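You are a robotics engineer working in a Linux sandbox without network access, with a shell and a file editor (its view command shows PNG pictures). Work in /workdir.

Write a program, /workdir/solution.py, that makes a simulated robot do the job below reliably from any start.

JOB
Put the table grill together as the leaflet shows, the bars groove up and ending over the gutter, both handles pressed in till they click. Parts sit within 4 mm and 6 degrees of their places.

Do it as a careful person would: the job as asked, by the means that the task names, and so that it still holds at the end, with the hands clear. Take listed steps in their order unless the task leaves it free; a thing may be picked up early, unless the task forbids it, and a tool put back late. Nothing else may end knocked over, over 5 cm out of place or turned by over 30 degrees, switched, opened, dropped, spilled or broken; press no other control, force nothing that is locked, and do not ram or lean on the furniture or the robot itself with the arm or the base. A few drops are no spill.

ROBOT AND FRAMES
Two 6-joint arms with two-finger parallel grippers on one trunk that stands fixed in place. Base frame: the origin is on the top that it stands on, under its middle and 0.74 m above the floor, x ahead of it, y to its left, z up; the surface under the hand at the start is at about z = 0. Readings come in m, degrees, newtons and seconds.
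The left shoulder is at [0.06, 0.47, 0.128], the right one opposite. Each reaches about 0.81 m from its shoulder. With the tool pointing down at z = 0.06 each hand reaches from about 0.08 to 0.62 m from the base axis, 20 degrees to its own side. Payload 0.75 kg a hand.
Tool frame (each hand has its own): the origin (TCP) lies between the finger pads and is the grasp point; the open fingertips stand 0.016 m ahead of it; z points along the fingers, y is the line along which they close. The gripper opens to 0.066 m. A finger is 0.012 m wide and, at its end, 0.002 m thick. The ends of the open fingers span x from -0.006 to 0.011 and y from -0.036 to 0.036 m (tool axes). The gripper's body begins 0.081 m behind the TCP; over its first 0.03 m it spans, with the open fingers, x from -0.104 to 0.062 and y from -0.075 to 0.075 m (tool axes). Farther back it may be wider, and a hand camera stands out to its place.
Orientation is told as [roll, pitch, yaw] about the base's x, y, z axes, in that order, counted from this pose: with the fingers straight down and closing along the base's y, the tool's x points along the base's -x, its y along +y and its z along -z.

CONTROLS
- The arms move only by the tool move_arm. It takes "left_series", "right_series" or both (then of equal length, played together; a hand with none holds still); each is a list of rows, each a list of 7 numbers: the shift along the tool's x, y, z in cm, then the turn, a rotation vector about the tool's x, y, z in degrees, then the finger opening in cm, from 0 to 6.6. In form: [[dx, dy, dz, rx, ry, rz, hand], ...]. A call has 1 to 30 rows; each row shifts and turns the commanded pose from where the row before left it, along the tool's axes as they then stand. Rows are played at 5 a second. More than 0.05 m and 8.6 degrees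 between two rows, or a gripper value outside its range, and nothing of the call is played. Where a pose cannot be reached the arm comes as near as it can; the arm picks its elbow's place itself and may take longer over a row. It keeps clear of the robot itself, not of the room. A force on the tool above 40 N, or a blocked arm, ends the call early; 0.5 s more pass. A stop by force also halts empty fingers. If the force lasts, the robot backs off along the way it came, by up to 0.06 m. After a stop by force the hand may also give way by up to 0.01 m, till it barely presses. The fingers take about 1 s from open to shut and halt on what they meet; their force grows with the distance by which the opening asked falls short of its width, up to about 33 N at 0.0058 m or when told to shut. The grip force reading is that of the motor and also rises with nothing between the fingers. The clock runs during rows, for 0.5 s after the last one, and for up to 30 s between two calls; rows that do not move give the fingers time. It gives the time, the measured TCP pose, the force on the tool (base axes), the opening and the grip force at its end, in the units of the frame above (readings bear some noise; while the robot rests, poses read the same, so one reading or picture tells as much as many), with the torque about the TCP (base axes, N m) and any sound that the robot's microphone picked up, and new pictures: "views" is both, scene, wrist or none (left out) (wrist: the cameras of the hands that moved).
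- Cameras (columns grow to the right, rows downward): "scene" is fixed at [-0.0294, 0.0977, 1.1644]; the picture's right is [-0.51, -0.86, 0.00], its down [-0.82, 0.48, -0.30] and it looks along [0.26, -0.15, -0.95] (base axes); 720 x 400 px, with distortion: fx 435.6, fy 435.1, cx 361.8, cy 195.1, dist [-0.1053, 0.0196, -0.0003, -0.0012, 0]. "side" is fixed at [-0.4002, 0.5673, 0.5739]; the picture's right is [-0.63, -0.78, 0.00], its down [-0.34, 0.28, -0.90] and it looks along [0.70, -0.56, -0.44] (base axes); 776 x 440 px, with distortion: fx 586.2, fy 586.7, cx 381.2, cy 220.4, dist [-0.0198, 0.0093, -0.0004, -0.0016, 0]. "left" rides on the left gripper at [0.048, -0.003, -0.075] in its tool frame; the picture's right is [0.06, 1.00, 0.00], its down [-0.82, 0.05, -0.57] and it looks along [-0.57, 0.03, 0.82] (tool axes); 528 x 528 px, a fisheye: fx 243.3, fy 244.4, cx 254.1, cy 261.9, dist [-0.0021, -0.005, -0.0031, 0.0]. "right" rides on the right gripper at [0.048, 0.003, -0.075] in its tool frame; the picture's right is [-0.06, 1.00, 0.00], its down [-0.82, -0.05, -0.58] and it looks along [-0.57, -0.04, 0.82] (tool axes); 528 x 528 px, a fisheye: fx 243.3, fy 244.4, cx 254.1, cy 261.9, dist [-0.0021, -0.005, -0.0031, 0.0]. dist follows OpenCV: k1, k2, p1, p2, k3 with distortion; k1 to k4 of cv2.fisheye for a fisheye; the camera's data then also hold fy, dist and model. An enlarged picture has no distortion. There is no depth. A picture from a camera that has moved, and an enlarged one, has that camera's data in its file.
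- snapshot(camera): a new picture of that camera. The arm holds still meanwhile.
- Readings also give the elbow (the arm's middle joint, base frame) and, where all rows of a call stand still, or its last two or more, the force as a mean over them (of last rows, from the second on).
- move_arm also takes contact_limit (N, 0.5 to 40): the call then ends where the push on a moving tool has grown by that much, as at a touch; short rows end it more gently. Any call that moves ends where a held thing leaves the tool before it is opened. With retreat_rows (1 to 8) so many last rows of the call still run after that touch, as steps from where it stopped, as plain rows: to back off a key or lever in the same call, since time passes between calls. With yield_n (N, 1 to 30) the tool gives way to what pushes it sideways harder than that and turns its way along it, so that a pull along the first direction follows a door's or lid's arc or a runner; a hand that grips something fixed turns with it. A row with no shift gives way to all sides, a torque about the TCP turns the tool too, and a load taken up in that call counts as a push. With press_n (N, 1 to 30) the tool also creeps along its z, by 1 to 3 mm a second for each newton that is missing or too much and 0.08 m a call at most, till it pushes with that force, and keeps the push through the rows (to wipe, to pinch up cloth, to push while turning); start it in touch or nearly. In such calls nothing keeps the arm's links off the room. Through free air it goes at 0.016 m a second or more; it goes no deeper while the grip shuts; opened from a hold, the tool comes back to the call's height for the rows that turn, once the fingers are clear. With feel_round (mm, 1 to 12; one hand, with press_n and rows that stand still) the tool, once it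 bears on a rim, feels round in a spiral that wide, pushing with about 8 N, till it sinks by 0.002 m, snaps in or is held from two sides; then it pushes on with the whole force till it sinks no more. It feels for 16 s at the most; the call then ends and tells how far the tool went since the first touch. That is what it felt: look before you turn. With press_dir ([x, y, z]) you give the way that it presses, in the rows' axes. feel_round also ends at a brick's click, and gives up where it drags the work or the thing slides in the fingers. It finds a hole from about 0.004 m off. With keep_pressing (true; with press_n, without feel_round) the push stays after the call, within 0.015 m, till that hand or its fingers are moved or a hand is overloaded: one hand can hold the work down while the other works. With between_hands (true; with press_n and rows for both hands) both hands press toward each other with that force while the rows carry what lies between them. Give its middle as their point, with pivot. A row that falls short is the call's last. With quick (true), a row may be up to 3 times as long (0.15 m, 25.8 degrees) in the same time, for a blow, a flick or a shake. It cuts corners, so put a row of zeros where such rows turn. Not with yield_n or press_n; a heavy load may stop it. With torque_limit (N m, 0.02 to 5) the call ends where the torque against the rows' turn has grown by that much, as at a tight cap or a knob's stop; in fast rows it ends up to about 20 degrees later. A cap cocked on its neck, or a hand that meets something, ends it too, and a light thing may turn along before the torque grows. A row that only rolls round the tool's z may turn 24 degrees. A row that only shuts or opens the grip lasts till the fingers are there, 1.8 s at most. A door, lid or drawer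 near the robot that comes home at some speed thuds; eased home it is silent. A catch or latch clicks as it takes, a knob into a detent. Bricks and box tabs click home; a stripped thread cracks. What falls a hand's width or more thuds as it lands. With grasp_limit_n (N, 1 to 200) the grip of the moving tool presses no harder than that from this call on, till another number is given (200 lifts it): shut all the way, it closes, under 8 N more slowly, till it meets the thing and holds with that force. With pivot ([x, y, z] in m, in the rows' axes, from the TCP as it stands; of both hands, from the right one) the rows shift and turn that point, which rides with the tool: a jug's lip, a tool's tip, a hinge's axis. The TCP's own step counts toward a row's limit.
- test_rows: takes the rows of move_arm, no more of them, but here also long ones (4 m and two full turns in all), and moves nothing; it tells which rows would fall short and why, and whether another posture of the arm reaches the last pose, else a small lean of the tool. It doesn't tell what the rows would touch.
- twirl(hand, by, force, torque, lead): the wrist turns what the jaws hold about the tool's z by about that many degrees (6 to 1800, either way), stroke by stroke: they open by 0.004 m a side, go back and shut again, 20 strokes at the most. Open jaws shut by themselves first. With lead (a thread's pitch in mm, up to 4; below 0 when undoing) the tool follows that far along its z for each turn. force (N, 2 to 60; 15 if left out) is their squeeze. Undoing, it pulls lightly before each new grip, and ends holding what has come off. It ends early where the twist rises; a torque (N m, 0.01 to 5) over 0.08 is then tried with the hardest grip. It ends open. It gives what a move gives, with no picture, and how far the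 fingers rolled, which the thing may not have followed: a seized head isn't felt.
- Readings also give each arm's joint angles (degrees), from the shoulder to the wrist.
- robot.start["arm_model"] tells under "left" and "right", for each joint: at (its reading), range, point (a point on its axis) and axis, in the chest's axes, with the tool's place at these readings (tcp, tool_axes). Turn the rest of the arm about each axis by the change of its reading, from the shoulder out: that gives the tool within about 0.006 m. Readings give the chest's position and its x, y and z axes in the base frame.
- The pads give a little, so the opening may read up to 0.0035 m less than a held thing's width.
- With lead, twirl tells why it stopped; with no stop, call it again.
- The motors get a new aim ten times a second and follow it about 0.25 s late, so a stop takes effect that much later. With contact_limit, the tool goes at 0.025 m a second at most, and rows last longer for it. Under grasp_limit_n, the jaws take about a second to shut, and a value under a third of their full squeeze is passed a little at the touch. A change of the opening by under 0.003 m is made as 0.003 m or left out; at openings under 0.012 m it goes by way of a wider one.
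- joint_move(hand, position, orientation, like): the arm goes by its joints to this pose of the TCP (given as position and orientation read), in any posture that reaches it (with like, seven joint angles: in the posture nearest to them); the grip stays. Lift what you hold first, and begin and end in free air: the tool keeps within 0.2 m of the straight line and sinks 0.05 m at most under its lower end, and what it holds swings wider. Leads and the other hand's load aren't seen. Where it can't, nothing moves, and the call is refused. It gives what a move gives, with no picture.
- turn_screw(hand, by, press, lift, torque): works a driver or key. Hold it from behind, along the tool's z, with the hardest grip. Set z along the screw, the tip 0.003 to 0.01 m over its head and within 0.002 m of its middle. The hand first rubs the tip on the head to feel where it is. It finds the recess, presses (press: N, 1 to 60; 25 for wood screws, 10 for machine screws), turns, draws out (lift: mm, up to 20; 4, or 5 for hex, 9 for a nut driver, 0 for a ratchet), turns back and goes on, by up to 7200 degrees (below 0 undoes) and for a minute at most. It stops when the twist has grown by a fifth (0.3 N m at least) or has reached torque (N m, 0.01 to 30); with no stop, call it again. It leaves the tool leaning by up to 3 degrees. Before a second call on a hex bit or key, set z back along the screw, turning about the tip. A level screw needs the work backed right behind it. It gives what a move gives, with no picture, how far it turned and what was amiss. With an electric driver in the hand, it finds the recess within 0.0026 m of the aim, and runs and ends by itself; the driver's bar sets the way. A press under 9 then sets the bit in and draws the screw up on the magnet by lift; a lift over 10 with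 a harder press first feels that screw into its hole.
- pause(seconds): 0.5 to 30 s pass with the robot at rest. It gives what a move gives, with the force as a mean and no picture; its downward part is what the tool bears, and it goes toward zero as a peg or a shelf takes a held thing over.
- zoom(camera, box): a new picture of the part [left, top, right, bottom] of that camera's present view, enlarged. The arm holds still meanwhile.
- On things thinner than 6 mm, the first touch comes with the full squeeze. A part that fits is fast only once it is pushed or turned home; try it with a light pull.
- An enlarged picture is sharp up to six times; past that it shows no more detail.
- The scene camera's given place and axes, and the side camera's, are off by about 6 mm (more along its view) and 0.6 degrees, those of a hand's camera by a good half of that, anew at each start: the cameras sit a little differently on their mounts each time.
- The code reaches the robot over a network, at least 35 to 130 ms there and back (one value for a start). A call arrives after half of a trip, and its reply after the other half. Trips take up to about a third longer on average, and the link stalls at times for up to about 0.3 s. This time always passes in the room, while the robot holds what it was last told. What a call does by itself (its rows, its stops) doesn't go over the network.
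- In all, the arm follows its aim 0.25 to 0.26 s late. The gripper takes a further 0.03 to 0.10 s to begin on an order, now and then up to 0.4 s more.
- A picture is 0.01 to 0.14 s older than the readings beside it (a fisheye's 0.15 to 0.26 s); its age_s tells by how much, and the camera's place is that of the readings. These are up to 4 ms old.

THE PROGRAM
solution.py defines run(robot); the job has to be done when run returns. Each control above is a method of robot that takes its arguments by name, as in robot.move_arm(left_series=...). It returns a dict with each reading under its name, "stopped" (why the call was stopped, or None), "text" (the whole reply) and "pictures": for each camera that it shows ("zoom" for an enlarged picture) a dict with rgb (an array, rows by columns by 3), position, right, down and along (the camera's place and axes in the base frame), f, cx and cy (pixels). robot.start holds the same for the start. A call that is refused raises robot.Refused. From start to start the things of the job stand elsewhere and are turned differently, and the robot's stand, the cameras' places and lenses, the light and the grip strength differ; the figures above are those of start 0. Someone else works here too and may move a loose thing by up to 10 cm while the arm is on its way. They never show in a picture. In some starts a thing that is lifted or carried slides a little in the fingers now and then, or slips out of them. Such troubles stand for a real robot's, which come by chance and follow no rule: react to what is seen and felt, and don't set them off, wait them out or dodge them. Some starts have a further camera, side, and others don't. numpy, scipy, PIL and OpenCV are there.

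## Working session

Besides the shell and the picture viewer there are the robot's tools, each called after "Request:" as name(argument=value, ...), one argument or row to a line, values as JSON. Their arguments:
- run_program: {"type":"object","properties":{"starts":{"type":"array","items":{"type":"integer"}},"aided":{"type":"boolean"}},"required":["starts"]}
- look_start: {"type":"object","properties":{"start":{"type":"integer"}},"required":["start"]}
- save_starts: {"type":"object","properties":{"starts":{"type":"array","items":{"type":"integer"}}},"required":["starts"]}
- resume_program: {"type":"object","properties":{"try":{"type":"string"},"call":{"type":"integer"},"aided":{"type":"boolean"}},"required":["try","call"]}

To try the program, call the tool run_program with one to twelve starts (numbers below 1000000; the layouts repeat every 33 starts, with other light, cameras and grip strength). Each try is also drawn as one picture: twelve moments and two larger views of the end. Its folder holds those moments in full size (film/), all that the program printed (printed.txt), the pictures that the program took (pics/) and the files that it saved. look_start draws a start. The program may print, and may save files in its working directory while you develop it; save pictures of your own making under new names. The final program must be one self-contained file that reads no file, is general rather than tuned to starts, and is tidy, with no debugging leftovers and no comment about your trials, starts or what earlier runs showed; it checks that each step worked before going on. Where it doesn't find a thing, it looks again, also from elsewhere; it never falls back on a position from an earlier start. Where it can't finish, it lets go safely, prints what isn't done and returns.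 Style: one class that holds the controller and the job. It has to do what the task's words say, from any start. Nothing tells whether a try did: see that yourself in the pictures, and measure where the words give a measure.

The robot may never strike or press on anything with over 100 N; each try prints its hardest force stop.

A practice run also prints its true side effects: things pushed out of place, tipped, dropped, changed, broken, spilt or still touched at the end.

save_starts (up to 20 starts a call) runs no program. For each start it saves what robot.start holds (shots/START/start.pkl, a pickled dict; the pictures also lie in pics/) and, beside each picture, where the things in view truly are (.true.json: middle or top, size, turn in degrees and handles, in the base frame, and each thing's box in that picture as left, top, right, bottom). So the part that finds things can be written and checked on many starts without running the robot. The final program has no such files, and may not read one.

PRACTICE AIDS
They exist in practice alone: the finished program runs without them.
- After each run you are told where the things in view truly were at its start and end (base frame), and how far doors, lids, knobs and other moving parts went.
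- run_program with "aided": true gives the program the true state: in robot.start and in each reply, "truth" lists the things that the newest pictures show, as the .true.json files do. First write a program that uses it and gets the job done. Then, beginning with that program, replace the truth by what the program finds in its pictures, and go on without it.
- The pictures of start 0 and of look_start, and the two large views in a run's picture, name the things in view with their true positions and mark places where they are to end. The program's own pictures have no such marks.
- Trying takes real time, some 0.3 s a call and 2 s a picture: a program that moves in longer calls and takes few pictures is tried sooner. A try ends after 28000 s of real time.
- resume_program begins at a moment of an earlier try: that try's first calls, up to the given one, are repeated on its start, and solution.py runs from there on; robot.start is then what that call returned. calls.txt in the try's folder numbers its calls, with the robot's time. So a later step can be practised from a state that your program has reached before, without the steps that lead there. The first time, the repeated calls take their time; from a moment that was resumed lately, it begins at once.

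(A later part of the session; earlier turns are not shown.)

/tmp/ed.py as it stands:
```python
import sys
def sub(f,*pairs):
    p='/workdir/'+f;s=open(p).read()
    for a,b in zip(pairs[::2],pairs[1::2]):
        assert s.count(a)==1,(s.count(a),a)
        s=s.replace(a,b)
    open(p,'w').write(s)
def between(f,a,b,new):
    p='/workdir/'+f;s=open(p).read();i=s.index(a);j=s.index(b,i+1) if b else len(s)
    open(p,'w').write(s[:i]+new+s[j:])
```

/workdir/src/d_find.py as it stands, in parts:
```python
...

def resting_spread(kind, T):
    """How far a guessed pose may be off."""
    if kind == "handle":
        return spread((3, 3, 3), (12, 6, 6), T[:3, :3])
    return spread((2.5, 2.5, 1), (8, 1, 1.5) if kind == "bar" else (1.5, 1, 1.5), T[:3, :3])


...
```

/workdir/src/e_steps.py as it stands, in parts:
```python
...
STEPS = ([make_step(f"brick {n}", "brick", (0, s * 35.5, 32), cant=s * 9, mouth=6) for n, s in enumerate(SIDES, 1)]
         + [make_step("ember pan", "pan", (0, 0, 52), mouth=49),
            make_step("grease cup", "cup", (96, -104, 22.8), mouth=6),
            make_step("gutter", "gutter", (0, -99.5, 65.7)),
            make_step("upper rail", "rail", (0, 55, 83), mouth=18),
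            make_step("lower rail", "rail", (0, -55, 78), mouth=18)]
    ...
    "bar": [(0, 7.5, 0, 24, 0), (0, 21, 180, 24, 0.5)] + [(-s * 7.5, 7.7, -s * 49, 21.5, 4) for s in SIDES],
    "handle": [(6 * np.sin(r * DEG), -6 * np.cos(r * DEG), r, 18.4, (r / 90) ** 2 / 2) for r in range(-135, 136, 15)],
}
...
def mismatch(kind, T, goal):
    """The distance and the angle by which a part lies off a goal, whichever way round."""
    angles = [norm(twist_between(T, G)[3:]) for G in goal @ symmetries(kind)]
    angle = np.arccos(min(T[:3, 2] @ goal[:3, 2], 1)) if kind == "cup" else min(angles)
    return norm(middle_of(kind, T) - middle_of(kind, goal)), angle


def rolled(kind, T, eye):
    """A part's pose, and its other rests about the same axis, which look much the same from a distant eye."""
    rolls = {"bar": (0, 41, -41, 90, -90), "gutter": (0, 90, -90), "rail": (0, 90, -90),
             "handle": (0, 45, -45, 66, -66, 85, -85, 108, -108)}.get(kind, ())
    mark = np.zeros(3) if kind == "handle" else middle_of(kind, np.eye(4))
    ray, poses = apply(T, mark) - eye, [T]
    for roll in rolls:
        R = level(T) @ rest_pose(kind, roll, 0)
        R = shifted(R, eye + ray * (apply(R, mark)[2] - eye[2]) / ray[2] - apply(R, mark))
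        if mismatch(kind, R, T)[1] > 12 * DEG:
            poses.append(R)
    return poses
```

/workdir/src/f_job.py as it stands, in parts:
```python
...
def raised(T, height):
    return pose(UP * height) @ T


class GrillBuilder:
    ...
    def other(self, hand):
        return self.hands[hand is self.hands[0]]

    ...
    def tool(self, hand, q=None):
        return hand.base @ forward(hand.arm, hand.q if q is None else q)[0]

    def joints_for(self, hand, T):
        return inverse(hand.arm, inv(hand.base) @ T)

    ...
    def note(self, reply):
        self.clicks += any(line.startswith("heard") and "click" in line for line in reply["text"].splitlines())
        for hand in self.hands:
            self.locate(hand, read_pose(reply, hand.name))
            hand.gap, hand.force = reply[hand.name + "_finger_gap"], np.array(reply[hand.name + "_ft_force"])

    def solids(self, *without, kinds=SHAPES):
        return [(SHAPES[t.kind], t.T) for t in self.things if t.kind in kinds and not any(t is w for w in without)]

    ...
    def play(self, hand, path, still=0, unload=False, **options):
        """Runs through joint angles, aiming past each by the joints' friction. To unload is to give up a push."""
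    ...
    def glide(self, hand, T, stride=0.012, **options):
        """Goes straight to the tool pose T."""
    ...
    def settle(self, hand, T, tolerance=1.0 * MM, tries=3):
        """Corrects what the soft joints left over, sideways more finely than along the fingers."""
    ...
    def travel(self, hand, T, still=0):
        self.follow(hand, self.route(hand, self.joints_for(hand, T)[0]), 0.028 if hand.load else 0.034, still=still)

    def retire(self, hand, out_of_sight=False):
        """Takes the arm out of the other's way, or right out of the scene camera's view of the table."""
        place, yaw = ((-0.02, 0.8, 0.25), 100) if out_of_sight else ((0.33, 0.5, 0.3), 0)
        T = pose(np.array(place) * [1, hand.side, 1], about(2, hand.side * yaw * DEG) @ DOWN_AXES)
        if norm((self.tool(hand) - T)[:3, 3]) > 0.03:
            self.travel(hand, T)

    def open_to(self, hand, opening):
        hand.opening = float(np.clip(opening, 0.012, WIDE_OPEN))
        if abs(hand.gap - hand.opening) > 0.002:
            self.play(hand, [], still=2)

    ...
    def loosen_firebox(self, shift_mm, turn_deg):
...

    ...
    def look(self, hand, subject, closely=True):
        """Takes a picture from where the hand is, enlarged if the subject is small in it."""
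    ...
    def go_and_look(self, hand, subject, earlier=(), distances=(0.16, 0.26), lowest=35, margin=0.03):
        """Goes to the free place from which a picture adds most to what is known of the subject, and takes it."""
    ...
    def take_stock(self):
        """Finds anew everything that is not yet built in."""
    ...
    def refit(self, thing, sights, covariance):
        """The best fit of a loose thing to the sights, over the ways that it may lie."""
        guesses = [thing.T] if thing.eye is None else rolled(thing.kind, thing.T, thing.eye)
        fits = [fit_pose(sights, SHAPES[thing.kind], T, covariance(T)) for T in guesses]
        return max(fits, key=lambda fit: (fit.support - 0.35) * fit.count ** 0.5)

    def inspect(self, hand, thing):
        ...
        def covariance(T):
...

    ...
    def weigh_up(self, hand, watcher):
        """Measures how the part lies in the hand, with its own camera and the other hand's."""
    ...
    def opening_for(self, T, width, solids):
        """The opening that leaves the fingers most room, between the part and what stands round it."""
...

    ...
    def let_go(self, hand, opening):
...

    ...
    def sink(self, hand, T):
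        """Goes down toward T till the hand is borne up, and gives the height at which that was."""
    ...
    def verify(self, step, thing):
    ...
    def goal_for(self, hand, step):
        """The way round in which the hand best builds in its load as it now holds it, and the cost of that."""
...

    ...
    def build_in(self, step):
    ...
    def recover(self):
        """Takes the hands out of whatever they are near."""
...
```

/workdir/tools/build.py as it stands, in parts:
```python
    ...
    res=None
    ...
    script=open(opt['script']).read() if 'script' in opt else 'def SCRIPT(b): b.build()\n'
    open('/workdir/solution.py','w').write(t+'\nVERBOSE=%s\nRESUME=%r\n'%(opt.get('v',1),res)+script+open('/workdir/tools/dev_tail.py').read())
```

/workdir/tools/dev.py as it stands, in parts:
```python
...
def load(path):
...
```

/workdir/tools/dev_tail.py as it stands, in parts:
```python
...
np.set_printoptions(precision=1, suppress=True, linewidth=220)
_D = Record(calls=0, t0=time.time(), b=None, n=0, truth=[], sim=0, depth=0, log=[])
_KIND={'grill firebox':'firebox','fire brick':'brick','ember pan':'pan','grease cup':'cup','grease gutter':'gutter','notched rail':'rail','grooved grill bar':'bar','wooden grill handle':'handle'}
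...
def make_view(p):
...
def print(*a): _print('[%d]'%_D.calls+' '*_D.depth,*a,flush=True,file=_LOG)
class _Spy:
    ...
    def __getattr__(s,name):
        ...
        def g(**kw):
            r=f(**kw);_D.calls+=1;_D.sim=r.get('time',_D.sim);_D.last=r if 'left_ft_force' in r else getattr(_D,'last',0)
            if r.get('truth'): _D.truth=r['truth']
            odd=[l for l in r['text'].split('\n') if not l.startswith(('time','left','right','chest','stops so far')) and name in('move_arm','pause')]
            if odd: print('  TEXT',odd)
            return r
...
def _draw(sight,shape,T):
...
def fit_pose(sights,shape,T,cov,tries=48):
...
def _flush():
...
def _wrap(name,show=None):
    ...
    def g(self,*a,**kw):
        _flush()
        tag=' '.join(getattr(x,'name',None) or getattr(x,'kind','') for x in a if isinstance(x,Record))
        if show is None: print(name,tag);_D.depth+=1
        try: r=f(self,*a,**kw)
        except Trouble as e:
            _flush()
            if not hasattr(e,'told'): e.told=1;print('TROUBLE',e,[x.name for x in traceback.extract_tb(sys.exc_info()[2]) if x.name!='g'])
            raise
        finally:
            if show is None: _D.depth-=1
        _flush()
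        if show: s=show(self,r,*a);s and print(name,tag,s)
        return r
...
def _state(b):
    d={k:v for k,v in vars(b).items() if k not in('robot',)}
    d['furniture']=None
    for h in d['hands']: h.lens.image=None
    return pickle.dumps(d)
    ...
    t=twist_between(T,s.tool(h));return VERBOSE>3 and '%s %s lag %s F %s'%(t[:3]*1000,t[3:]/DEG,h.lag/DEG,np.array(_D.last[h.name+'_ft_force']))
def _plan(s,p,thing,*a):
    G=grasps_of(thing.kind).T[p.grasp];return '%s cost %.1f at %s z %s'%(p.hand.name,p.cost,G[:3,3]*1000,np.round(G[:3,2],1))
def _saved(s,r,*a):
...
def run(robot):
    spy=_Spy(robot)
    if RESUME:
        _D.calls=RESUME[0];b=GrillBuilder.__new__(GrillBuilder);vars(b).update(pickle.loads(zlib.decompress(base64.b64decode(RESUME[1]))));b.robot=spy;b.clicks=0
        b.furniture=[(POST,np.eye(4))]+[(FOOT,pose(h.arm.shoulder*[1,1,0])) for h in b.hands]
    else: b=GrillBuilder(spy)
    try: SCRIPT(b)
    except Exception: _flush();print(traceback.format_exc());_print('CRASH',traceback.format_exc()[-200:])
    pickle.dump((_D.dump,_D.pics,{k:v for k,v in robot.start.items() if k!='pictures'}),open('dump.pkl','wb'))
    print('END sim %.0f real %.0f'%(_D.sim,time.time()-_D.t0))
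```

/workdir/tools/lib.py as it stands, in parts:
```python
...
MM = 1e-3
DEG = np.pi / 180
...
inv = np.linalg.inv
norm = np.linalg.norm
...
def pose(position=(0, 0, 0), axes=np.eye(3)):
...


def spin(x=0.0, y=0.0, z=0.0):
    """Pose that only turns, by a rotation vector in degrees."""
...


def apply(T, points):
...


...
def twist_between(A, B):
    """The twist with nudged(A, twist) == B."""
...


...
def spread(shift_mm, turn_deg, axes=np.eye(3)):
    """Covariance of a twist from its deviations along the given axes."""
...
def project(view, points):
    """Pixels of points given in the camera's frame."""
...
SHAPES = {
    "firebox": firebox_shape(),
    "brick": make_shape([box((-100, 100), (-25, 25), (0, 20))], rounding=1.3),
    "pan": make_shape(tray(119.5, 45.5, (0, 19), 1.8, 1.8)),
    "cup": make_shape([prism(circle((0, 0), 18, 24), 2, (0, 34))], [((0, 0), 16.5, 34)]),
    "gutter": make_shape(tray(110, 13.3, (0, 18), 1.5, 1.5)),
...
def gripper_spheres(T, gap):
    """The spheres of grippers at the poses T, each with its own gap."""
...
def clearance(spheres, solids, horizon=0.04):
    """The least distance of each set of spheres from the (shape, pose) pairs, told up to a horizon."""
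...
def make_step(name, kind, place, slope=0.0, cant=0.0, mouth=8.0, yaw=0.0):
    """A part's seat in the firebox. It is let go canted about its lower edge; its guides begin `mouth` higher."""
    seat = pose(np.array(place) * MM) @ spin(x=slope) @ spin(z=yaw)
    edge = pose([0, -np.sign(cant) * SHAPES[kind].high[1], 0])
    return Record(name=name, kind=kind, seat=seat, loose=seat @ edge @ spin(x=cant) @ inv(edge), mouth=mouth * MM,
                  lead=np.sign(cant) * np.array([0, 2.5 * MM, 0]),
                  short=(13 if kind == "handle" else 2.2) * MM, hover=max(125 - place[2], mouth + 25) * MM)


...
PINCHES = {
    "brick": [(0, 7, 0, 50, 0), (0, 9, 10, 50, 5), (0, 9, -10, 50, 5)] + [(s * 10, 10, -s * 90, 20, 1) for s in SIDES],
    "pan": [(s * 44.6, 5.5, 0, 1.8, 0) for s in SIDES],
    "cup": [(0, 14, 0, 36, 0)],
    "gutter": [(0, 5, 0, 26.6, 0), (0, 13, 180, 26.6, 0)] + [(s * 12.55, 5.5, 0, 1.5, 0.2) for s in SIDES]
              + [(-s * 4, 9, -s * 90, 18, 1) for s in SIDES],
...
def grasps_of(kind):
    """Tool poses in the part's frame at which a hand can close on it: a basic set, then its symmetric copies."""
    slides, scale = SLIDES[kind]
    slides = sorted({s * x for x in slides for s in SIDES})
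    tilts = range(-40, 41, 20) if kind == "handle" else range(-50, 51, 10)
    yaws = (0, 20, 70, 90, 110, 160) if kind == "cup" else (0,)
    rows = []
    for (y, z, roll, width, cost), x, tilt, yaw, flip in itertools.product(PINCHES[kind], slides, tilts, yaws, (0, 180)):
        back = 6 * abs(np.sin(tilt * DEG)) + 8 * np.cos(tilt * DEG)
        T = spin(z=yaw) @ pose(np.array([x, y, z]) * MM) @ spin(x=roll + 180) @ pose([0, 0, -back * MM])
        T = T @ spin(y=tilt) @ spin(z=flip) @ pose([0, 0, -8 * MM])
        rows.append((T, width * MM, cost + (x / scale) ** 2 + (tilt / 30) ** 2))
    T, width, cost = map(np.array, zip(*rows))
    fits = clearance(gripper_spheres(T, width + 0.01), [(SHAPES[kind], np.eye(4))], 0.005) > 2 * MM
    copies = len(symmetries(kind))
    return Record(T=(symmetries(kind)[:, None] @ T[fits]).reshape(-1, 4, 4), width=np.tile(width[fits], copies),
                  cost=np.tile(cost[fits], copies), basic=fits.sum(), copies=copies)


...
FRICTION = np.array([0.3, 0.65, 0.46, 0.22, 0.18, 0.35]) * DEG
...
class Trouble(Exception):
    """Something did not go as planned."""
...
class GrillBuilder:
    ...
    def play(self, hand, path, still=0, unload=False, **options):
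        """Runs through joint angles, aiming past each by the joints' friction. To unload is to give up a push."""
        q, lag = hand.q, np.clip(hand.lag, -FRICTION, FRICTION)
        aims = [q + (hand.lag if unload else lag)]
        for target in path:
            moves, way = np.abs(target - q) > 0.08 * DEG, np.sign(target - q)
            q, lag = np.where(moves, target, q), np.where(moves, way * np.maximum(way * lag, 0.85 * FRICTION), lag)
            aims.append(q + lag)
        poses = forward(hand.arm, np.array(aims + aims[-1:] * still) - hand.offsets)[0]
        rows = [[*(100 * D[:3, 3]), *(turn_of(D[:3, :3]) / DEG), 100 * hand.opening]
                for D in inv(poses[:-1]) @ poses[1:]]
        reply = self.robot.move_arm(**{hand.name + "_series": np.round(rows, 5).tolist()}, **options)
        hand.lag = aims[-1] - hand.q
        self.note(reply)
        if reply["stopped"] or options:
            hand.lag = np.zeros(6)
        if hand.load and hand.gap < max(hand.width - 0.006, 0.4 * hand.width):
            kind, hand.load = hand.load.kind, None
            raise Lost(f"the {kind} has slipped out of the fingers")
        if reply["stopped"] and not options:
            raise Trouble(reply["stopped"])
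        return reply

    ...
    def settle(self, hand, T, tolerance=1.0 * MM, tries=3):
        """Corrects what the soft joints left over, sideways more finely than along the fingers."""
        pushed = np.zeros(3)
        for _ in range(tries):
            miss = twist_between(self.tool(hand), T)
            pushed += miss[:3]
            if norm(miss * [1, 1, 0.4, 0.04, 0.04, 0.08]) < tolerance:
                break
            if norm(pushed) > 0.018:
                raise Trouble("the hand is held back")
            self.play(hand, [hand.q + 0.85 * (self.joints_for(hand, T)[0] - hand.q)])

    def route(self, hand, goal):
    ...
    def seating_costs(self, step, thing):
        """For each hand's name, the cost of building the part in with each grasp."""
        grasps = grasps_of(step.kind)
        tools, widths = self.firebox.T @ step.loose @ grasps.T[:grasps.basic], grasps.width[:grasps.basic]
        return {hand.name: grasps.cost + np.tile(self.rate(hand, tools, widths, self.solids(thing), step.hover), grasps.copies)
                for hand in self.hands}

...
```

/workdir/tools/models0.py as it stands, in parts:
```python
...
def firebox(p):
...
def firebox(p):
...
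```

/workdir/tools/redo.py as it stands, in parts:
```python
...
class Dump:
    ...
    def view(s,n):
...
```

```bash
cd /workdir && cat > /tmp/e1.py <<'E'
import sys;sys.path.insert(0,'tools')
from ed import *
sub('src/e_steps.py','''    "handle": [(6 * np.sin(r * DEG), -6 * np.cos(r * DEG), r, 18.4, (r / 90) ** 2 / 2) for r in range(-135, 136, 15)],''',
'''    "handle": [(d * np.sin(r * DEG), -d * np.cos(r * DEG), r, 18.4, (r / 90) ** 2 / 2 + (d < 10))
               for r in range(-135, 136, 15) for d in (6, 14)],''',
'''        if mismatch(kind, R, T)[1] > 12 * DEG:
''','''        if np.dot(mismatch(kind, R, T), (200, 5)) > 1:
''')
sub('src/f_job.py','''        fits = [fit_pose(sights, SHAPES[thing.kind], T, covariance(T)) for T in guesses]
        return max(fits, key=lambda fit: (fit.support - 0.35) * fit.count ** 0.5)
''','''        best = max((fit_pose(sights, SHAPES[thing.kind], T, covariance(T)) for T in guesses), key=conviction)
        if thing.kind == "handle":
            guesses = [best.T @ spin(x=roll) for roll in (-30, -15, 0, 15, 30, 150, 165, 180, 195, 210)]
            best = max([best] + [fit_pose(sights, SHAPES["handle"], T, spread(1.5, (7, 2, 2), T[:3, :3]), 16)
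                                 for T in guesses], key=conviction)
        return best
''')
sub('src/d_find.py','''def resting_spread(''','''def conviction(fit):
    """How far a fit stands out from what chance edges would give."""
    return (fit.support - 0.35) * fit.count ** 0.5


def resting_spread(''')
sub('tools/dev_tail.py',"""print('TROUBLE',e,[x.name""","""print('TROUBLE',e,_miss2(self,*a) if name=='settle' else '',[x.name""",
"def _plan(","""def _miss2(s,h,T,*a):
    t=twist_between(T,s.tool(h));return '%s %s lag %s F %s q %s'%(t[:3]*1000,t[3:]/DEG,h.lag/DEG,h.force,h.q/DEG)
def _plan(""")
E
python3 /tmp/e1.py
cat > /tmp/s_press.py <<'E'
def SCRIPT(b):
    def tr():
        r=b.robot.snapshot(camera='scene');print([(t['name'][:12],t['centre'],t['yaw'],t['tilt']) for t in r['truth'] if 'handle' in t['name'] or 'firebox' in t['name']])
    def pics(tag,th):
        ims=[]
        for h in b.hands:
            s=b.look(h,th,closely=False);v=s.wide
            c=project(v,apply(inv(s.camera)@b.firebox.T@step.seat,np.array([0,0,-0.04])))
            w=0.055*v.f[0]/norm((s.camera-th.T)[:3,3]);w=max(w,45)
            s.view=make_view(b.robot.zoom(camera=h.name,box=np.clip([c[0]-w,c[1]-w,c[0]+w,c[1]+w],0,528).astype(int).tolist())['pictures']['zoom'])
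            ims.append(cv2.resize(np.clip(s.view.image-16,0,255).astype(np.uint8),(528,528)))
            ims.append(_draw(s,SHAPES['handle'],th.T))
        cv2.imwrite('p%04d_%s.jpg'%(_D.calls,tag),np.hstack(ims)[...,::-1])
    def install(hand,step):
        thing, watcher = hand.load, b.other(hand)
        b.retire(watcher)
        within = inv(b.firebox.T) @ b.goal_for(hand, step)[0]
        print('hold',inv(hand.hold)[:3,3]*1000,inv(hand.hold)[:3,2])
        b.travel(hand, raised(b.firebox.T @ within, 0.03) @ inv(hand.hold), still=2)
        b.loosen_firebox(1, 0.5)
        ss=b.weigh_up(hand, watcher)
        ss.append(b.go_and_look(watcher,thing,ss,(0.16,0.24),lowest=0))
        fit=fit_pose(ss,SHAPES['handle'],thing.T,spread(2,2));thing.T=fit.T;hand.hold=inv(b.tool(hand))@fit.T;_flush()
        print(_saved(b,0))
        goal = b.firebox.T @ within;T=goal@inv(hand.hold)
        A=b.firebox.T[:3,:3].T
        def show(tag,r=None):
            t=twist_between(T,b.tool(hand));print(tag,A@t[:3]*1000,A@t[3:]/DEG,A@hand.force,r and r['stopped'])
        b.settle(hand,raised(T,0.026),0.5*MM);show('above');b.settle(hand,raised(T,0.023),0.5*MM,1);show('above')
        height=b.sink(hand,T);show('landed');pics('landed',thing);tr()
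        if height>0.013:
            r=b.play(hand,[],still=6,press_n=10,feel_round=3,press_dir=(-b.tool(hand)[2,:3]).tolist());show('felt',r);pics('felt',thing);tr()
        if (b.tool(hand)-T)[2,3]>0.013: raise SystemError
        r=b.play(hand,[],still=4,press_n=1,press_dir=(-b.tool(hand)[2,:3]).tolist());show('ease',r)
        b.let_go(hand, b.opening_for(b.tool(hand), hand.width, b.solids()))
        thing.T = b.firebox.T @ step.seat
        b.verify(step, thing)
    b.install=install
    for step in STEPS[-2:]:
        for _ in range(3):
            try:
                b.build_in(step);break
            except Trouble as t:
                b.recover()
                if isinstance(t,Lost): b.take_stock()
        else: return
        th=b.placed[step.name]
        opts=[]
        for h in b.hands:
            for z in (90,-90):
                T=th.T@pose([0,0,9.2*MM+16*MM])@spin(x=180)@spin(z=z)
                opts.append((b.joints_for(h,T)[1],h,T))
        s,h,T=max(opts,key=lambda o:o[0]);print(h.name,s/DEG)
        b.retire(b.other(h));b.open_to(h,0.03);tr()
        b.travel(h,raised(T,0.04));b.glide(h,raised(T,0.008));b.settle(h,raised(T,0.008))
        A=b.firebox.T[:3,:3].T
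        def show(tag,r):
            t=twist_between(T,b.tool(h));print(tag,A@t[:3]*1000,A@t[3:]/DEG,A@h.force,r['stopped'])
        b.glide(h,raised(T,-0.001),0.003);show('touch',{'stopped':0});b.clicks=0
        for f in (8,14,20,25,30,30):
            r=b.play(h,[],still=8,press_n=f);show('press %d'%f,r)
            if b.clicks: break
        tr()
        if not b.clicks:
            for k in range(6):
                r=b.robot.move_arm(**{h.name+'_series':[[0,0,0.15,0,0,0,3.0],[0,0,0,0,0,0,3.0],[0,0,0,0,0,0,3.0]]});b.note(r);show('push',r)
                if b.clicks or r['stopped']: break
        tr()
        r=b.play(h,[],still=6,press_n=1);show('ease',r)
        b.glide(h,raised(T,0.05));tr()
        b.verify(step,th)
E
sed -i "s/d={k:v for k,v in vars(b).items() if k not in('robot',)}/d={k:v for k,v in vars(b).items() if k!='robot' and not callable(v)}/" tools/dev_tail.py
python3 tools/build.py dev v=2 resume=runs/022_start0/state_0350.pkl script=/tmp/s_press.py
```

```text
(no output)
```

Request:
resume_program(
  try="022_start0",
  call=350,
  aided=true,
)

```text
start 0: the program ran to its end; ended at 808 s after 73 calls; force stops 0; side effects: gr handle is still touched; picture: runs/027_start0/film.png
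truly, at the start (base frame, m): grill firebox middle [0.232, -0.052, 0.051], turned 10.0 degrees; fire brick middle [0.289, -0.236, 0.01], turned -3.0 degrees; fire brick middle [0.167, -0.317, 0.01], turned 0.0 degrees; ember pan middle [0.338, -0.515, 0.01], turned -50.0 degrees; grease cup middle [0.438, -0.044, 0.017], turned 95.0 degrees; grease gutter middle [0.557, -0.311, 0.009], turned -108.0 degrees; notched rail middle [0.46, 0.25, 0.02], turned -90.0 degrees; notched rail middle [0.546, 0.283, 0.015], turned -74.0 degrees; grooved grill bar middle [0.438, 0.437, 0.009], turned -89.0 degrees; grooved grill bar middle [0.315, 0.307, 0.019], turned -90.0 degrees; grooved grill bar middle [0.315, 0.269, 0.019], turned -90.0 degrees; grooved grill bar middle [0.315, 0.231, 0.019], turned -90.0 degrees; grooved grill bar middle [0.315, 0.193, 0.019], turned -90.0 degrees; grooved grill bar middle [0.315, 0.155, 0.019], turned -90.0 degrees; wooden grill handle middle [0.522, 0.06, 0.007], turned 81.0 degrees; wooden grill handle middle [0.584, -0.125, 0.011], turned -119.0 degrees
truly, at the end (base frame, m): grill firebox middle [0.232, -0.052, 0.051], turned 10.0 degrees; fire brick middle [0.235, -0.064, 0.042], turned 10.0 degrees; fire brick middle [0.221, 0.007, 0.042], turned -170.0 degrees; ember pan middle [0.226, -0.031, 0.062], turned 10.0 degrees; grease cup middle [0.34, -0.117, 0.039], turned 103.0 degrees; grease gutter middle [0.246, -0.127, 0.075], turned -170.0 degrees; notched rail middle [0.237, -0.083, 0.093], turned 10.0 degrees; notched rail middle [0.218, 0.024, 0.098], turned -170.0 degrees; grooved grill bar middle [0.438, 0.437, 0.009], turned -89.0 degrees; grooved grill bar middle [0.315, 0.307, 0.019], turned -90.0 degrees;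 grooved grill bar middle [0.315, 0.269, 0.019], turned -90.0 degrees; grooved grill bar middle [0.315, 0.231, 0.019], turned -90.0 degrees; grooved grill bar middle [0.315, 0.193, 0.019], turned -90.0 degrees; grooved grill bar middle [0.315, 0.155, 0.019], turned -90.0 degrees; wooden grill handle middle [0.522, 0.06, 0.007], turned 81.0 degrees; wooden grill handle middle [0.095, -0.056, 0.134], turned -171.0 degrees
CRASH     return self._answer()
           ~~~~~~~~~~~~^^
Refused: row 1 steps farther than a row can; nothing moved
```

```bash
cd /workdir; cut -c1-230 runs/027_start0/dev.txt | sed 's/others.*//' | head -120
```

```text
[350] pick handle 1
[357]    fit refit/handle n=2 sup 0.59/0.58/0.60 firm 0.46 cnt 154 d [-0.   0.9  0.8] [ 1.1 -0.1 -0.2] truth-fit [-1.4 -1.6  0.3]  
[357]  plan_pick handle handle 1 left cost 11.0 at [-14.7  11.1   0. ] z [ 0.3 -0.9 -0. ]
[361]    fit reach_for/handle n=1 sup 0.53/0.53 firm 0.40 cnt 70 d [ 0.1  0.1 -0.4] [-0.7  0.9 -0.6] truth-fit [-1.8 -1.6  1. ]  
[363]  TROUBLE the hand is held back [ 1.7  0.4 -6.2] [0.2 0.  0. ] lag [-0.4 -1.2  0.4  0.   0.3 -0.3] F [ 3.9 -3.9 -0.8] q [-46.1  45.4  59.1   8.   56.3 -41.2] ['settle']
[363] recover 
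[364] pick handle 1
[371]    fit <genexpr>/handle n=2 sup 0.72/0.71/0.72 firm 0.62 cnt 131 d [-0.6  0.4  1. ] [ 9.2 -3.4  0.5] truth-fit [-1.5 -2.9  0.7]  
[371]  plan_pick handle handle 1 right cost 11.0 at [-14.7  11.1   0. ] z [ 0.3 -0.9 -0. ]
[375]    fit reach_for/handle n=1 sup 0.61/0.60 firm 0.54 cnt 69 d [-0.6 -0.3  0.7] [ 0.4 -0.1 -0.1] truth-fit [-1.  -2.6 -0.3]  
[377]  TROUBLE the hand is held back [-2.  -1.8 -7.6] [-0.7  1.   0. ] lag [-0.2 -1.3 -0.3  0.1 -0.4 -0.1] F [-1.   0.1 -1.2] q [  39.7   48.2   54.   -17.3   69.4 -106.4] ['settle']
[377] recover 
[378] pick handle 1
[385]    fit refit/handle n=2 sup 0.74/0.71/0.74 firm 0.63 cnt 129 d [ 0.  0. -0.] [-0. -0.  0.] truth-fit [-1.5 -2.9  0.2]  
[385]  plan_pick handle handle 1 right cost 10.9 at [-14.7  11.1  -0. ] z [ 0.3 -0.9  0. ]
[389]    fit reach_for/handle n=1 sup 0.54/0.54 firm 0.44 cnt 67 d [-0.4  0.  -0.2] [ 0.2 -0.3 -0.1] truth-fit [-1.1 -2.9  0.3]  
[391]  close_on right handle gap 17.4
[392] hand_over right 
[399]    fit weigh_up/handle n=2 sup 0.77/0.67/0.83 firm 0.70 cnt 151 d [ 0.2  0.5 -0.2] [-2.2  0.7 -2. ] truth-fit [-2.  -1.7 -0.9]  
[403]    fit reach_for/handle n=1 sup 0.79/0.78 firm 0.61 cnt 63 d [-0.2 -0.4 -0.2] [-0.1 -0.1 -0.2] truth-fit [-2.1 -0.8 -0.7]  
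[410]  close_on left handle gap 15.5
[413] hold [27.6 -2.3  1.5] [-0.   0.5 -0.9]
[419]   fit weigh_up/handle n=2 sup 0.78/0.75/0.78 firm 0.72 cnt 140 d [ 0.1 -0.8  1.4] [-2.3 10.5 -0.4] truth-fit [-0.8 -1.  -0.1]  
[422]   fit install/handle n=3 sup 0.78/0.73/0.78/0.77 firm 0.72 cnt 222 d [ 2.5 -0.5 -1.1] [0. 0. 0.] truth-fit [-1.7 -2.  -0.3]  
[422] saved t=808 real 145
[422] Traceback (most recent call last):
  File "solution.py", line 1817, in run
    try: SCRIPT(b)
         ~~~~~~^^^
  File "solution.py", line 1669, in SCRIPT
    b.build_in(step);break
    ~~~~~~~~~~^^^^^^
  File "solution.py", line 1765, in g
    try: r=f(self,*a,**kw)
           ~^^^^^^^^^^^^^^
  File "solution.py", line 1585, in build_in
    return self.install(hand, step)
           ~~~~~~~~~~~~^^^^^^^^^^^^
  File "solution.py", line 1656, in install
    b.settle(hand,raised(T,0.026),0.5*MM);show('above');b.settle(hand,raised(T,0.023),0.5*MM,1);show('above')
    ~~~~~~~~^^^^^^^^^^^^^^^^^^^^^^^^^^^^^
  File "solution.py", line 1765, in g
    try: r=f(self,*a,**kw)
           ~^^^^^^^^^^^^^^
  File "solution.py", line 1070, in settle
    self.play(hand, [hand.q + 0.85 * (self.joints_for(hand, T)[0] - hand.q)])
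    ~~~~~~~~~^^^^^^^^^^^^^^^^^^^^^^^^^^^^^^^^^^^^^^^^^^^^^^^^^^^^^^^^^^^^^^^^
  File "solution.py", line 1802, in _play2
    try: return _play(s,h,path,**kw)
                ~~~~~^^^^^^^^^^^^^^^
  File "solution.py", line 1024, in play
    reply = self.robot.move_arm(**{hand.name + "_series": np.round(rows, 5).tolist()}, **options)
  File "solution.py", line 1719, in g
    r=f(**kw);_D.calls+=1;_D.sim=r.get('time',_D.sim);_D.last=r if 'left_ft_force' in r else getattr(_D,'last',0)
           ~~~~~~~~~~~~^^
Refused: row 1 steps farther than a row can; nothing moved

[422] END sim 808 real 145
```

```bash
cd /workdir && cat > /tmp/e1.py <<'E'
import sys;sys.path.insert(0,'tools')
from ed import *
sub('src/e_steps.py','''    fits = clearance(gripper_spheres(T, width + 0.01), [(SHAPES[kind], np.eye(4))], 0.005) > 2 * MM
''','''    wide, shut = (clearance(gripper_spheres(T, width + extra), [(SHAPES[kind], np.eye(4))], 0.005) for extra in (0.01, 0))
    fits = (wide > 2 * MM) & (shut > (-0.3 if kind == "handle" else -3) * MM)
''')
sub('src/f_job.py','''        return {hand.name: grasps.cost + np.tile(''','''        return {hand.name: step.care * grasps.cost + np.tile(''',
'''            if norm(pushed) > 0.018:
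                raise Trouble("the hand is held back")
            self.play(hand, [hand.q + 0.85 * (self.joints_for(hand, T)[0] - hand.q)])
''','''            if norm(pushed) > 0.012 and norm(hand.force) > 14:
                raise Trouble("the hand is held back")
            if norm(miss * [1, 1, 1, 0.2, 0.2, 0.2]) > 0.015:
                self.glide(hand, T)
            else:
                self.play(hand, [hand.q + 0.85 * (self.joints_for(hand, T)[0] - hand.q)])
''',
'''        aims = [q + (hand.lag if unload else lag)]
''','''        aims, run = [q + (hand.lag if unload else lag)], np.zeros(6)
''',
'''            q, lag = np.where(moves, target, q),''','''            run = np.where(moves, (way * run > 0) * run + target - q, run)
            q, lag = np.where(moves, target, q),''',
'''        if reply["stopped"] or options:
''','''        hand.lag = np.where(np.abs(run) > 3 * DEG, np.sign(run) * FRICTION, hand.lag)
        if reply["stopped"] or options:
''')
sub('src/e_steps.py','''                  short=(13''','''                  care=3 if kind == "handle" else 1, short=(13''')
sub('tools/dev_tail.py',"""            if r.get('truth')""","""            if name=='move_arm': _D.moves.append((kw,{k:v for k,v in r.items() if k not in('pictures','truth')},[(h.load and h.load.kind) for h in _D.b.hands]))
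            if r.get('truth')""","depth=0, log=[])","depth=0, log=[], moves=[])","    try: SCRIPT(b)","    _D.b=b\n    try: SCRIPT(b)",
"    print('END sim","    pickle.dump(_D.moves,open('moves.pkl','wb'))\n    print('END sim")
E
python3 /tmp/e1.py; python3 tools/build.py; python3 - <<'E'
import sys;sys.path.insert(0,'/workdir/tools')
from lib import *
for k in PINCHES: print(k,grasps_of(k).basic)
E
python3 tools/build.py dev v=2 resume=runs/022_start0/state_0350.pkl script=/tmp/s_press.py
```

```text
brick 486
pan 192
cup 132
gutter 564
rail 392
bar 552
handle 1004
```

Request:
resume_program(
  try="022_start0",
  call=350,
  aided=true,
)

```text
start 0: the program ran to its end; ended at 996 s after 202 calls; force stops 1, the hardest at 42 N; side effects: gr handle on the floor; picture: runs/028_start0/film.png
truly, at the start (base frame, m): grill firebox middle [0.232, -0.052, 0.051], turned 10.0 degrees; fire brick middle [0.289, -0.236, 0.01], turned -3.0 degrees; fire brick middle [0.167, -0.317, 0.01], turned 0.0 degrees; ember pan middle [0.338, -0.515, 0.01], turned -50.0 degrees; grease cup middle [0.438, -0.044, 0.017], turned 95.0 degrees; grease gutter middle [0.557, -0.311, 0.009], turned -108.0 degrees; notched rail middle [0.46, 0.25, 0.02], turned -90.0 degrees; notched rail middle [0.546, 0.283, 0.015], turned -74.0 degrees; grooved grill bar middle [0.438, 0.437, 0.009], turned -89.0 degrees; grooved grill bar middle [0.315, 0.307, 0.019], turned -90.0 degrees; grooved grill bar middle [0.315, 0.269, 0.019], turned -90.0 degrees; grooved grill bar middle [0.315, 0.231, 0.019], turned -90.0 degrees; grooved grill bar middle [0.315, 0.193, 0.019], turned -90.0 degrees; grooved grill bar middle [0.315, 0.155, 0.019], turned -90.0 degrees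; wooden grill handle middle [0.522, 0.06, 0.007], turned 81.0 degrees; wooden grill handle middle [0.584, -0.125, 0.011], turned -119.0 degrees
truly, at the end (base frame, m): grill firebox middle [0.232, -0.052, 0.051], turned 10.0 degrees; fire brick middle [0.235, -0.064, 0.042], turned 10.0 degrees; fire brick middle [0.221, 0.007, 0.042], turned -170.0 degrees; ember pan middle [0.226, -0.031, 0.062], turned 10.0 degrees; grease gutter middle [0.246, -0.127, 0.075], turned -170.0 degrees; notched rail middle [0.237, -0.083, 0.093], turned 10.0 degrees; notched rail middle [0.218, 0.024, 0.098], turned -170.0 degrees; grooved grill bar middle [0.438, 0.437, 0.009], turned -89.0 degrees; grooved grill bar middle [0.315, 0.307, 0.019], turned -90.0 degrees; grooved grill bar middle [0.315, 0.269, 0.019], turned -90.0 degrees; grooved grill bar middle [0.315, 0.231, 0.019], turned -90.0 degrees; grooved grill bar middle [0.315, 0.193, 0.019], turned -90.0 degrees; grooved grill bar middle [0.315, 0.155, 0.019], turned -90.0 degrees; wooden grill handle middle [0.096, -0.052, 0.104], turned 10.0 degrees; wooden grill handle middle [-0.272, -0.292, -0.733], turned 24.0 degrees
```

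```bash
cd /workdir; cut -c1-230 runs/028_start0/dev.txt | sed 's/others.*//' | head -120
```

```text
[350] pick handle 1
[357]    fit <genexpr>/handle n=2 sup 0.58/0.60/0.56 firm 0.40 cnt 153 d [ 1.1 -2.2 -1.1] [-2.1 -0.2  0.5] truth-fit [-1.8 -0.3  1.7]  
[357]  plan_pick handle handle 1 left cost 13.2 at [-14.7  11.1  -0. ] z [ 0.3 -0.9  0. ]
[361]    fit reach_for/handle n=1 sup 0.57/0.56 firm 0.52 cnt 64 d [-0.1  1.   0.2] [-0.3  0.5  0.6] truth-fit [-1.5 -1.3  1.7]  
[364]  close_on left handle gap 17.4
[365] hand_over left 
[371]    fit weigh_up/handle n=2 sup 0.75/0.74/0.74 firm 0.72 cnt 125 d [-1.  -0.3  1.2] [ 1.7 -3.1  1.6] truth-fit [-1.4 -1.  -0.3]  
[376]    fit reach_for/handle n=1 sup 0.75/0.74 firm 0.67 cnt 50 d [ 0.5  0.4 -0.6] [ 0.5  0.  -0. ] truth-fit [-0.8 -2.2 -1.1]  
[380]  close_on right handle gap 16.5
[383] hold [15.2 -1.   0.8] [-0.3  0.  -0.9]
[389]   fit weigh_up/handle n=2 sup 0.75/0.72/0.75 firm 0.74 cnt 148 d [-1.2 -1.4 -1.5] [ 0.1 -0.5 -0.2] truth-fit [-1.2 -0.8 -0.2]  
[392]   fit install/handle n=3 sup 0.76/0.71/0.76/0.78 firm 0.74 cnt 224 d [ 0.3  1.1 -0. ] [-0.1  0.1  0. ] truth-fit [-0.9 -1.6 -0.9]  
[392] saved t=760 real 100
[395] above [ 0.3  0.2 26.1] [ 0.   0.2 -0.4] [ 1.  -0.1 -0.9] None
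[396] above [ 0.2  0.8 25.9] [ 0.3  0.2 -0.4] [0.1 0.6 0.6] None
[401] sink right 1.4
[401] landed [0.4 1.6 1.4] [ 0.8 -0.2 -0.3] [-0.9 -2.2  9.8] None
[406] [('grill firebo', [0.232, -0.052, 0.051], 10.0, 0), ('wooden grill', [0.096, -0.051, 0.105], 9.0, 2), ('wooden grill', [0.584, -0.125, 0.011], -119.0, 94)]
[407] ease [-0.  -1.6  0.8] [-0.1  0.  -0.4] [-0.2  0.8  0.8] None
[413]   fit verify/handle n=2 sup 0.75/0.73/0.76 firm 0.70 cnt 113 d [ 0.1 -0.2  1.8] [0.1 0.  0.1] truth-fit [-0.8 -1.6 -0.6]  
[413] verify handle 1 handle off seat [ 0.1 -0.2  1.8] [ 0.1 -0.   0.1]
[413] build_in handle 1 saved t=779 real 136
[413] right 40.71938984504491
[416] [('grill firebo', [0.232, -0.052, 0.051], 10.0, 0), ('wooden grill', [0.096, -0.052, 0.105], 10.0, 0), ('wooden grill', [0.584, -0.125, 0.011], -119.0, 94)]
[422] touch [0.4 1.9 1.5] [ 0.5 -0.4  0.1] [0.5 1.9 0.5] 0
[423] press 8 [0.2 1.6 0.4] [ 1.8 -0.7  0.2] [ 0.4 -0.2  9.6] None
[424] press 14 [0.5 1.9 0.7] [ 2.6 -0.9  0.2] [ 0.1 -2.6 14.7] None
[425]   TEXT ['heard: snap']
[425] press 20 [ 0.   1.5 -0. ] [ 3.  -1.   0.2] [-1.5 -4.9 21.7] None
[426] press 25 [0.  1.6 0.1] [ 3.3 -1.1  0.2] [-2.  -6.5 26.2] None
[427] press 30 [-0.   1.6  0.2] [ 3.6 -1.2  0.2] [-2.4 -9.2 31.9] None
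[428] press 30 [-0.   1.6  0.2] [ 3.7 -1.2  0.2] [-2.9 -8.3 31.4] None
[429] [('grill firebo', [0.232, -0.052, 0.051], 10.0, 0), ('wooden grill', [0.096, -0.052, 0.104], 10.0, 0), ('wooden grill', [0.584, -0.125, 0.011], -119.0, 94)]
[430] push [-0.   1.6  0.2] [ 3.7 -1.2  0.2] [-2.9 -9.7 33.4] None
[431] push [-0.   1.8  0.2] [ 3.8 -1.2  0.2] [ -3.2 -11.2  35.1] None
[432] push [-0.1  1.8  0.2] [ 3.8 -1.2  0.2] [ -3.8 -10.9  36.9] None
[433]   TEXT ['stopped in row 2 (right hand): the force on the tool passed its limit at 42 N (the readings are from after the stop); the commanded pose is now the measured one']
[433] push [0.1 1.6 0.2] [ 3.8 -1.2  0.2] [ 0.2 -0.4  0.3] stopped in row 2 (right hand): the force on the tool passed its limit at 42 N (the readings are from after the stop); the commanded pose is now the measured one
[434] [('grill firebo', [0.232, -0.052, 0.051], 10.0, 0), ('wooden grill', [0.096, -0.052, 0.104], 10.0, 0), ('wooden grill', [0.584, -0.125, 0.011], -119.0, 94)]
[435] ease [0.2 2.5 0.1] [ 4.1 -1.2  0.2] [-1.1  0.8  0.8] None
[437] [('grill firebo', [0.232, -0.052, 0.051], 10.0, 0), ('wooden grill', [0.096, -0.052, 0.104], 10.0, 0), ('wooden grill', [0.584, -0.125, 0.011], -119.0, 94)]
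[440]   fit verify/handle n=2 sup 0.79/0.50/0.78 firm 0.68 cnt 52 d [ 0.2 -0.1  0.9] [-0.4  1.   0.3] truth-fit [-0.3 -1.6 -0.6]  
[440] verify handle 1 handle off seat [ 0.1 -0.1  0.9] [-0.2  1.   0.3]
[440] pick handle 2
[446]    fit refit/handle n=2 sup 0.76/0.75/0.73 firm 0.65 cnt 123 d [-0.  -0.   0.1] [-0.1  0.  -0. ] truth-fit [-1.3 -2.6 -0. ]  
[446]  plan_pick handle handle 2 right cost 12.3 at [-14.7  11.1   0. ] z [ 0.3 -0.9 -0. ]
[451]    fit reach_for/handle n=1 sup 0.67/0.66 firm 0.57 cnt 60 d [ 0.  -0.4 -0.8] [ 0.3  0.3 -0.5] truth-fit [-1.5 -2.1  0.8]  
[457]  close_on right handle gap 17.4
[458] hand_over right 
[464]    fit weigh_up/handle n=2 sup 0.71/0.72/0.68 firm 0.68 cnt 136 d [ 0.  -1.1  0.1] [-0.9  1.  -0. ] truth-fit [-1.7 -1.   0.1]  
[468]    fit reach_for/handle n=1 sup 0.75/0.73 firm 0.62 cnt 53 d [-0.3  0.3 -0. ] [-0.4  0.  -0.5] truth-fit [-1.3 -0.9  0.2]  
[470]  close_on left handle gap 16.0
[473] hold [14.3  0.1  2.4] [-0.3  0.3 -0.9]
[479]   fit weigh_up/handle n=2 sup 0.75/0.68/0.79 firm 0.71 cnt 150 d [-2.1  0.8  2.2] [ 0.3 -0.1  0.1] truth-fit [-1.1 -1.4  0.3]  
[482]   fit install/handle n=3 sup 0.74/0.68/0.79/0.71 firm 0.71 cnt 196 d [ 1.8 -0.5 -0.8] [ 0.  -0.1  0. ] truth-fit [-1.  -1.5  0.2]  
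[482] saved t=900 real 277
[484] above [-0.3 -0.2 25.9] [-0.1  0.3 -0. ] [ 2.1 -3.7 -0.4] None
[485] above [ 0.6  0.3 23.9] [-0.3  0.1 -0.2] [ 3.  -4.   0.9] None
[487] sink left 19.9
[487] landed [ 0.9 -0.2 19.9] [-0.8 -0.1  0.2] [0.8 1.8 9.8] None
[492] [('grill firebo', [0.232, -0.052, 0.051], 10.0, 0), ('wooden grill', [0.096, -0.052, 0.104], 10.0, 0), ('wooden grill', [0.362, -0.007, 0.124], -170.0, 1)]
[493]   TEXT ['the left tool went since the first touch: [-0.0114, -0.0027, -0.0074]']
[493] felt [-10.9  -1.   12.7] [-1.4 -0.3 -1.1] [ 1.  -5.2  8.5] None
[498] [('grill firebo', [0.232, -0.052, 0.051], 10.0, 0), ('wooden grill', [0.096, -0.052, 0.104], 10.0, 0), ('wooden grill', [0.357, -0.009, 0.123], -173.0, 14)]
[499] ease [-11.6   2.8  12. ] [-0.4  0.  -1.4] [-0.6 -1.2  3.5] None
[500]   TEXT ['heard: thud, thud']
[501]   TEXT ['heard: thud, thud, thud, thud']
[505]   fit verify/handle n=2 sup 0.31/0.21/0.45 firm 0.23 cnt 118 d [-2.2  0.5  0.8] [0.6 0.8 0.3] truth-fit [-262.3  -47.2   -0.5]  
[505] TROUBLE the handle does not sit right  ['verify']
[505] recover 
[505] pick handle 2
[512]    fit <genexpr>/handle n=2 sup 0.60/0.56/0.61 firm 0.36 cnt 54 d [-5.4  2.5 -7.9] [-1.   6.1 -0.2] truth-fit [-254.1  -49.2    7.1]  
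[512]  plan_pick handle handle 2 right cost 0.1 at [0.  0.5 1.9] z [ 0.  -0.3 -1. ]
[517]    fit reach_for/handle n=1 sup 0.57/0.57 firm 0.32 cnt 50 d [-0.5  1.5  1. ] [ 0.2 -0.   0.1] truth-fit [-253.6  -50.8    6.1]  
[521]  TROUBLE the fingers did not close on the handle as they should  ['close_on']
[521] recover 
[522] pick handle 2
[535]    fit refit/handle n=2 sup 0.47/0.43/0.56 firm 0.38 cnt 110 d [ 0.1 -0.1 -0.6] [-0.1 -1.1 -0.3] truth-fit [-250.3  -45.2   17.2]  
[535]  plan_pick handle handle 2 right cost 0.0 at [0.  0.5 1.9] z [ 0.  -0.3 -1. ]
[538]    fit reach_for/handle n=1 sup 0.22/0.24 firm 0.16 cnt 45 d [-0.9  0.5 -0.2] [-0.4 -0.1  0.3] truth-fit [-264.9  -45.5    3.6]  
[538]  TROUBLE the handle has gone  ['reach_for']
[538] recover 
[538] take_stock 
[552] END sim 995 real 404
```

```bash
cd /workdir; ls runs/028_start0/p0*; python3 - <<'E'
import cv2,numpy as np,glob
f=sorted(glob.glob('/workdir/runs/028_start0/p0*'))
a=cv2.imread(f[1]);b=cv2.imread(f[0])
cv2.imwrite('/tmp/h2_d.png',np.vstack([np.hstack([a[:,:528],a[:,1056:]]),np.hstack([b[:,:528],b[:,1056:]])]))
E
```

```text
runs/028_start0/p0405_landed.jpg
runs/028_start0/p0491_landed.jpg
runs/028_start0/p0497_felt.jpg
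```

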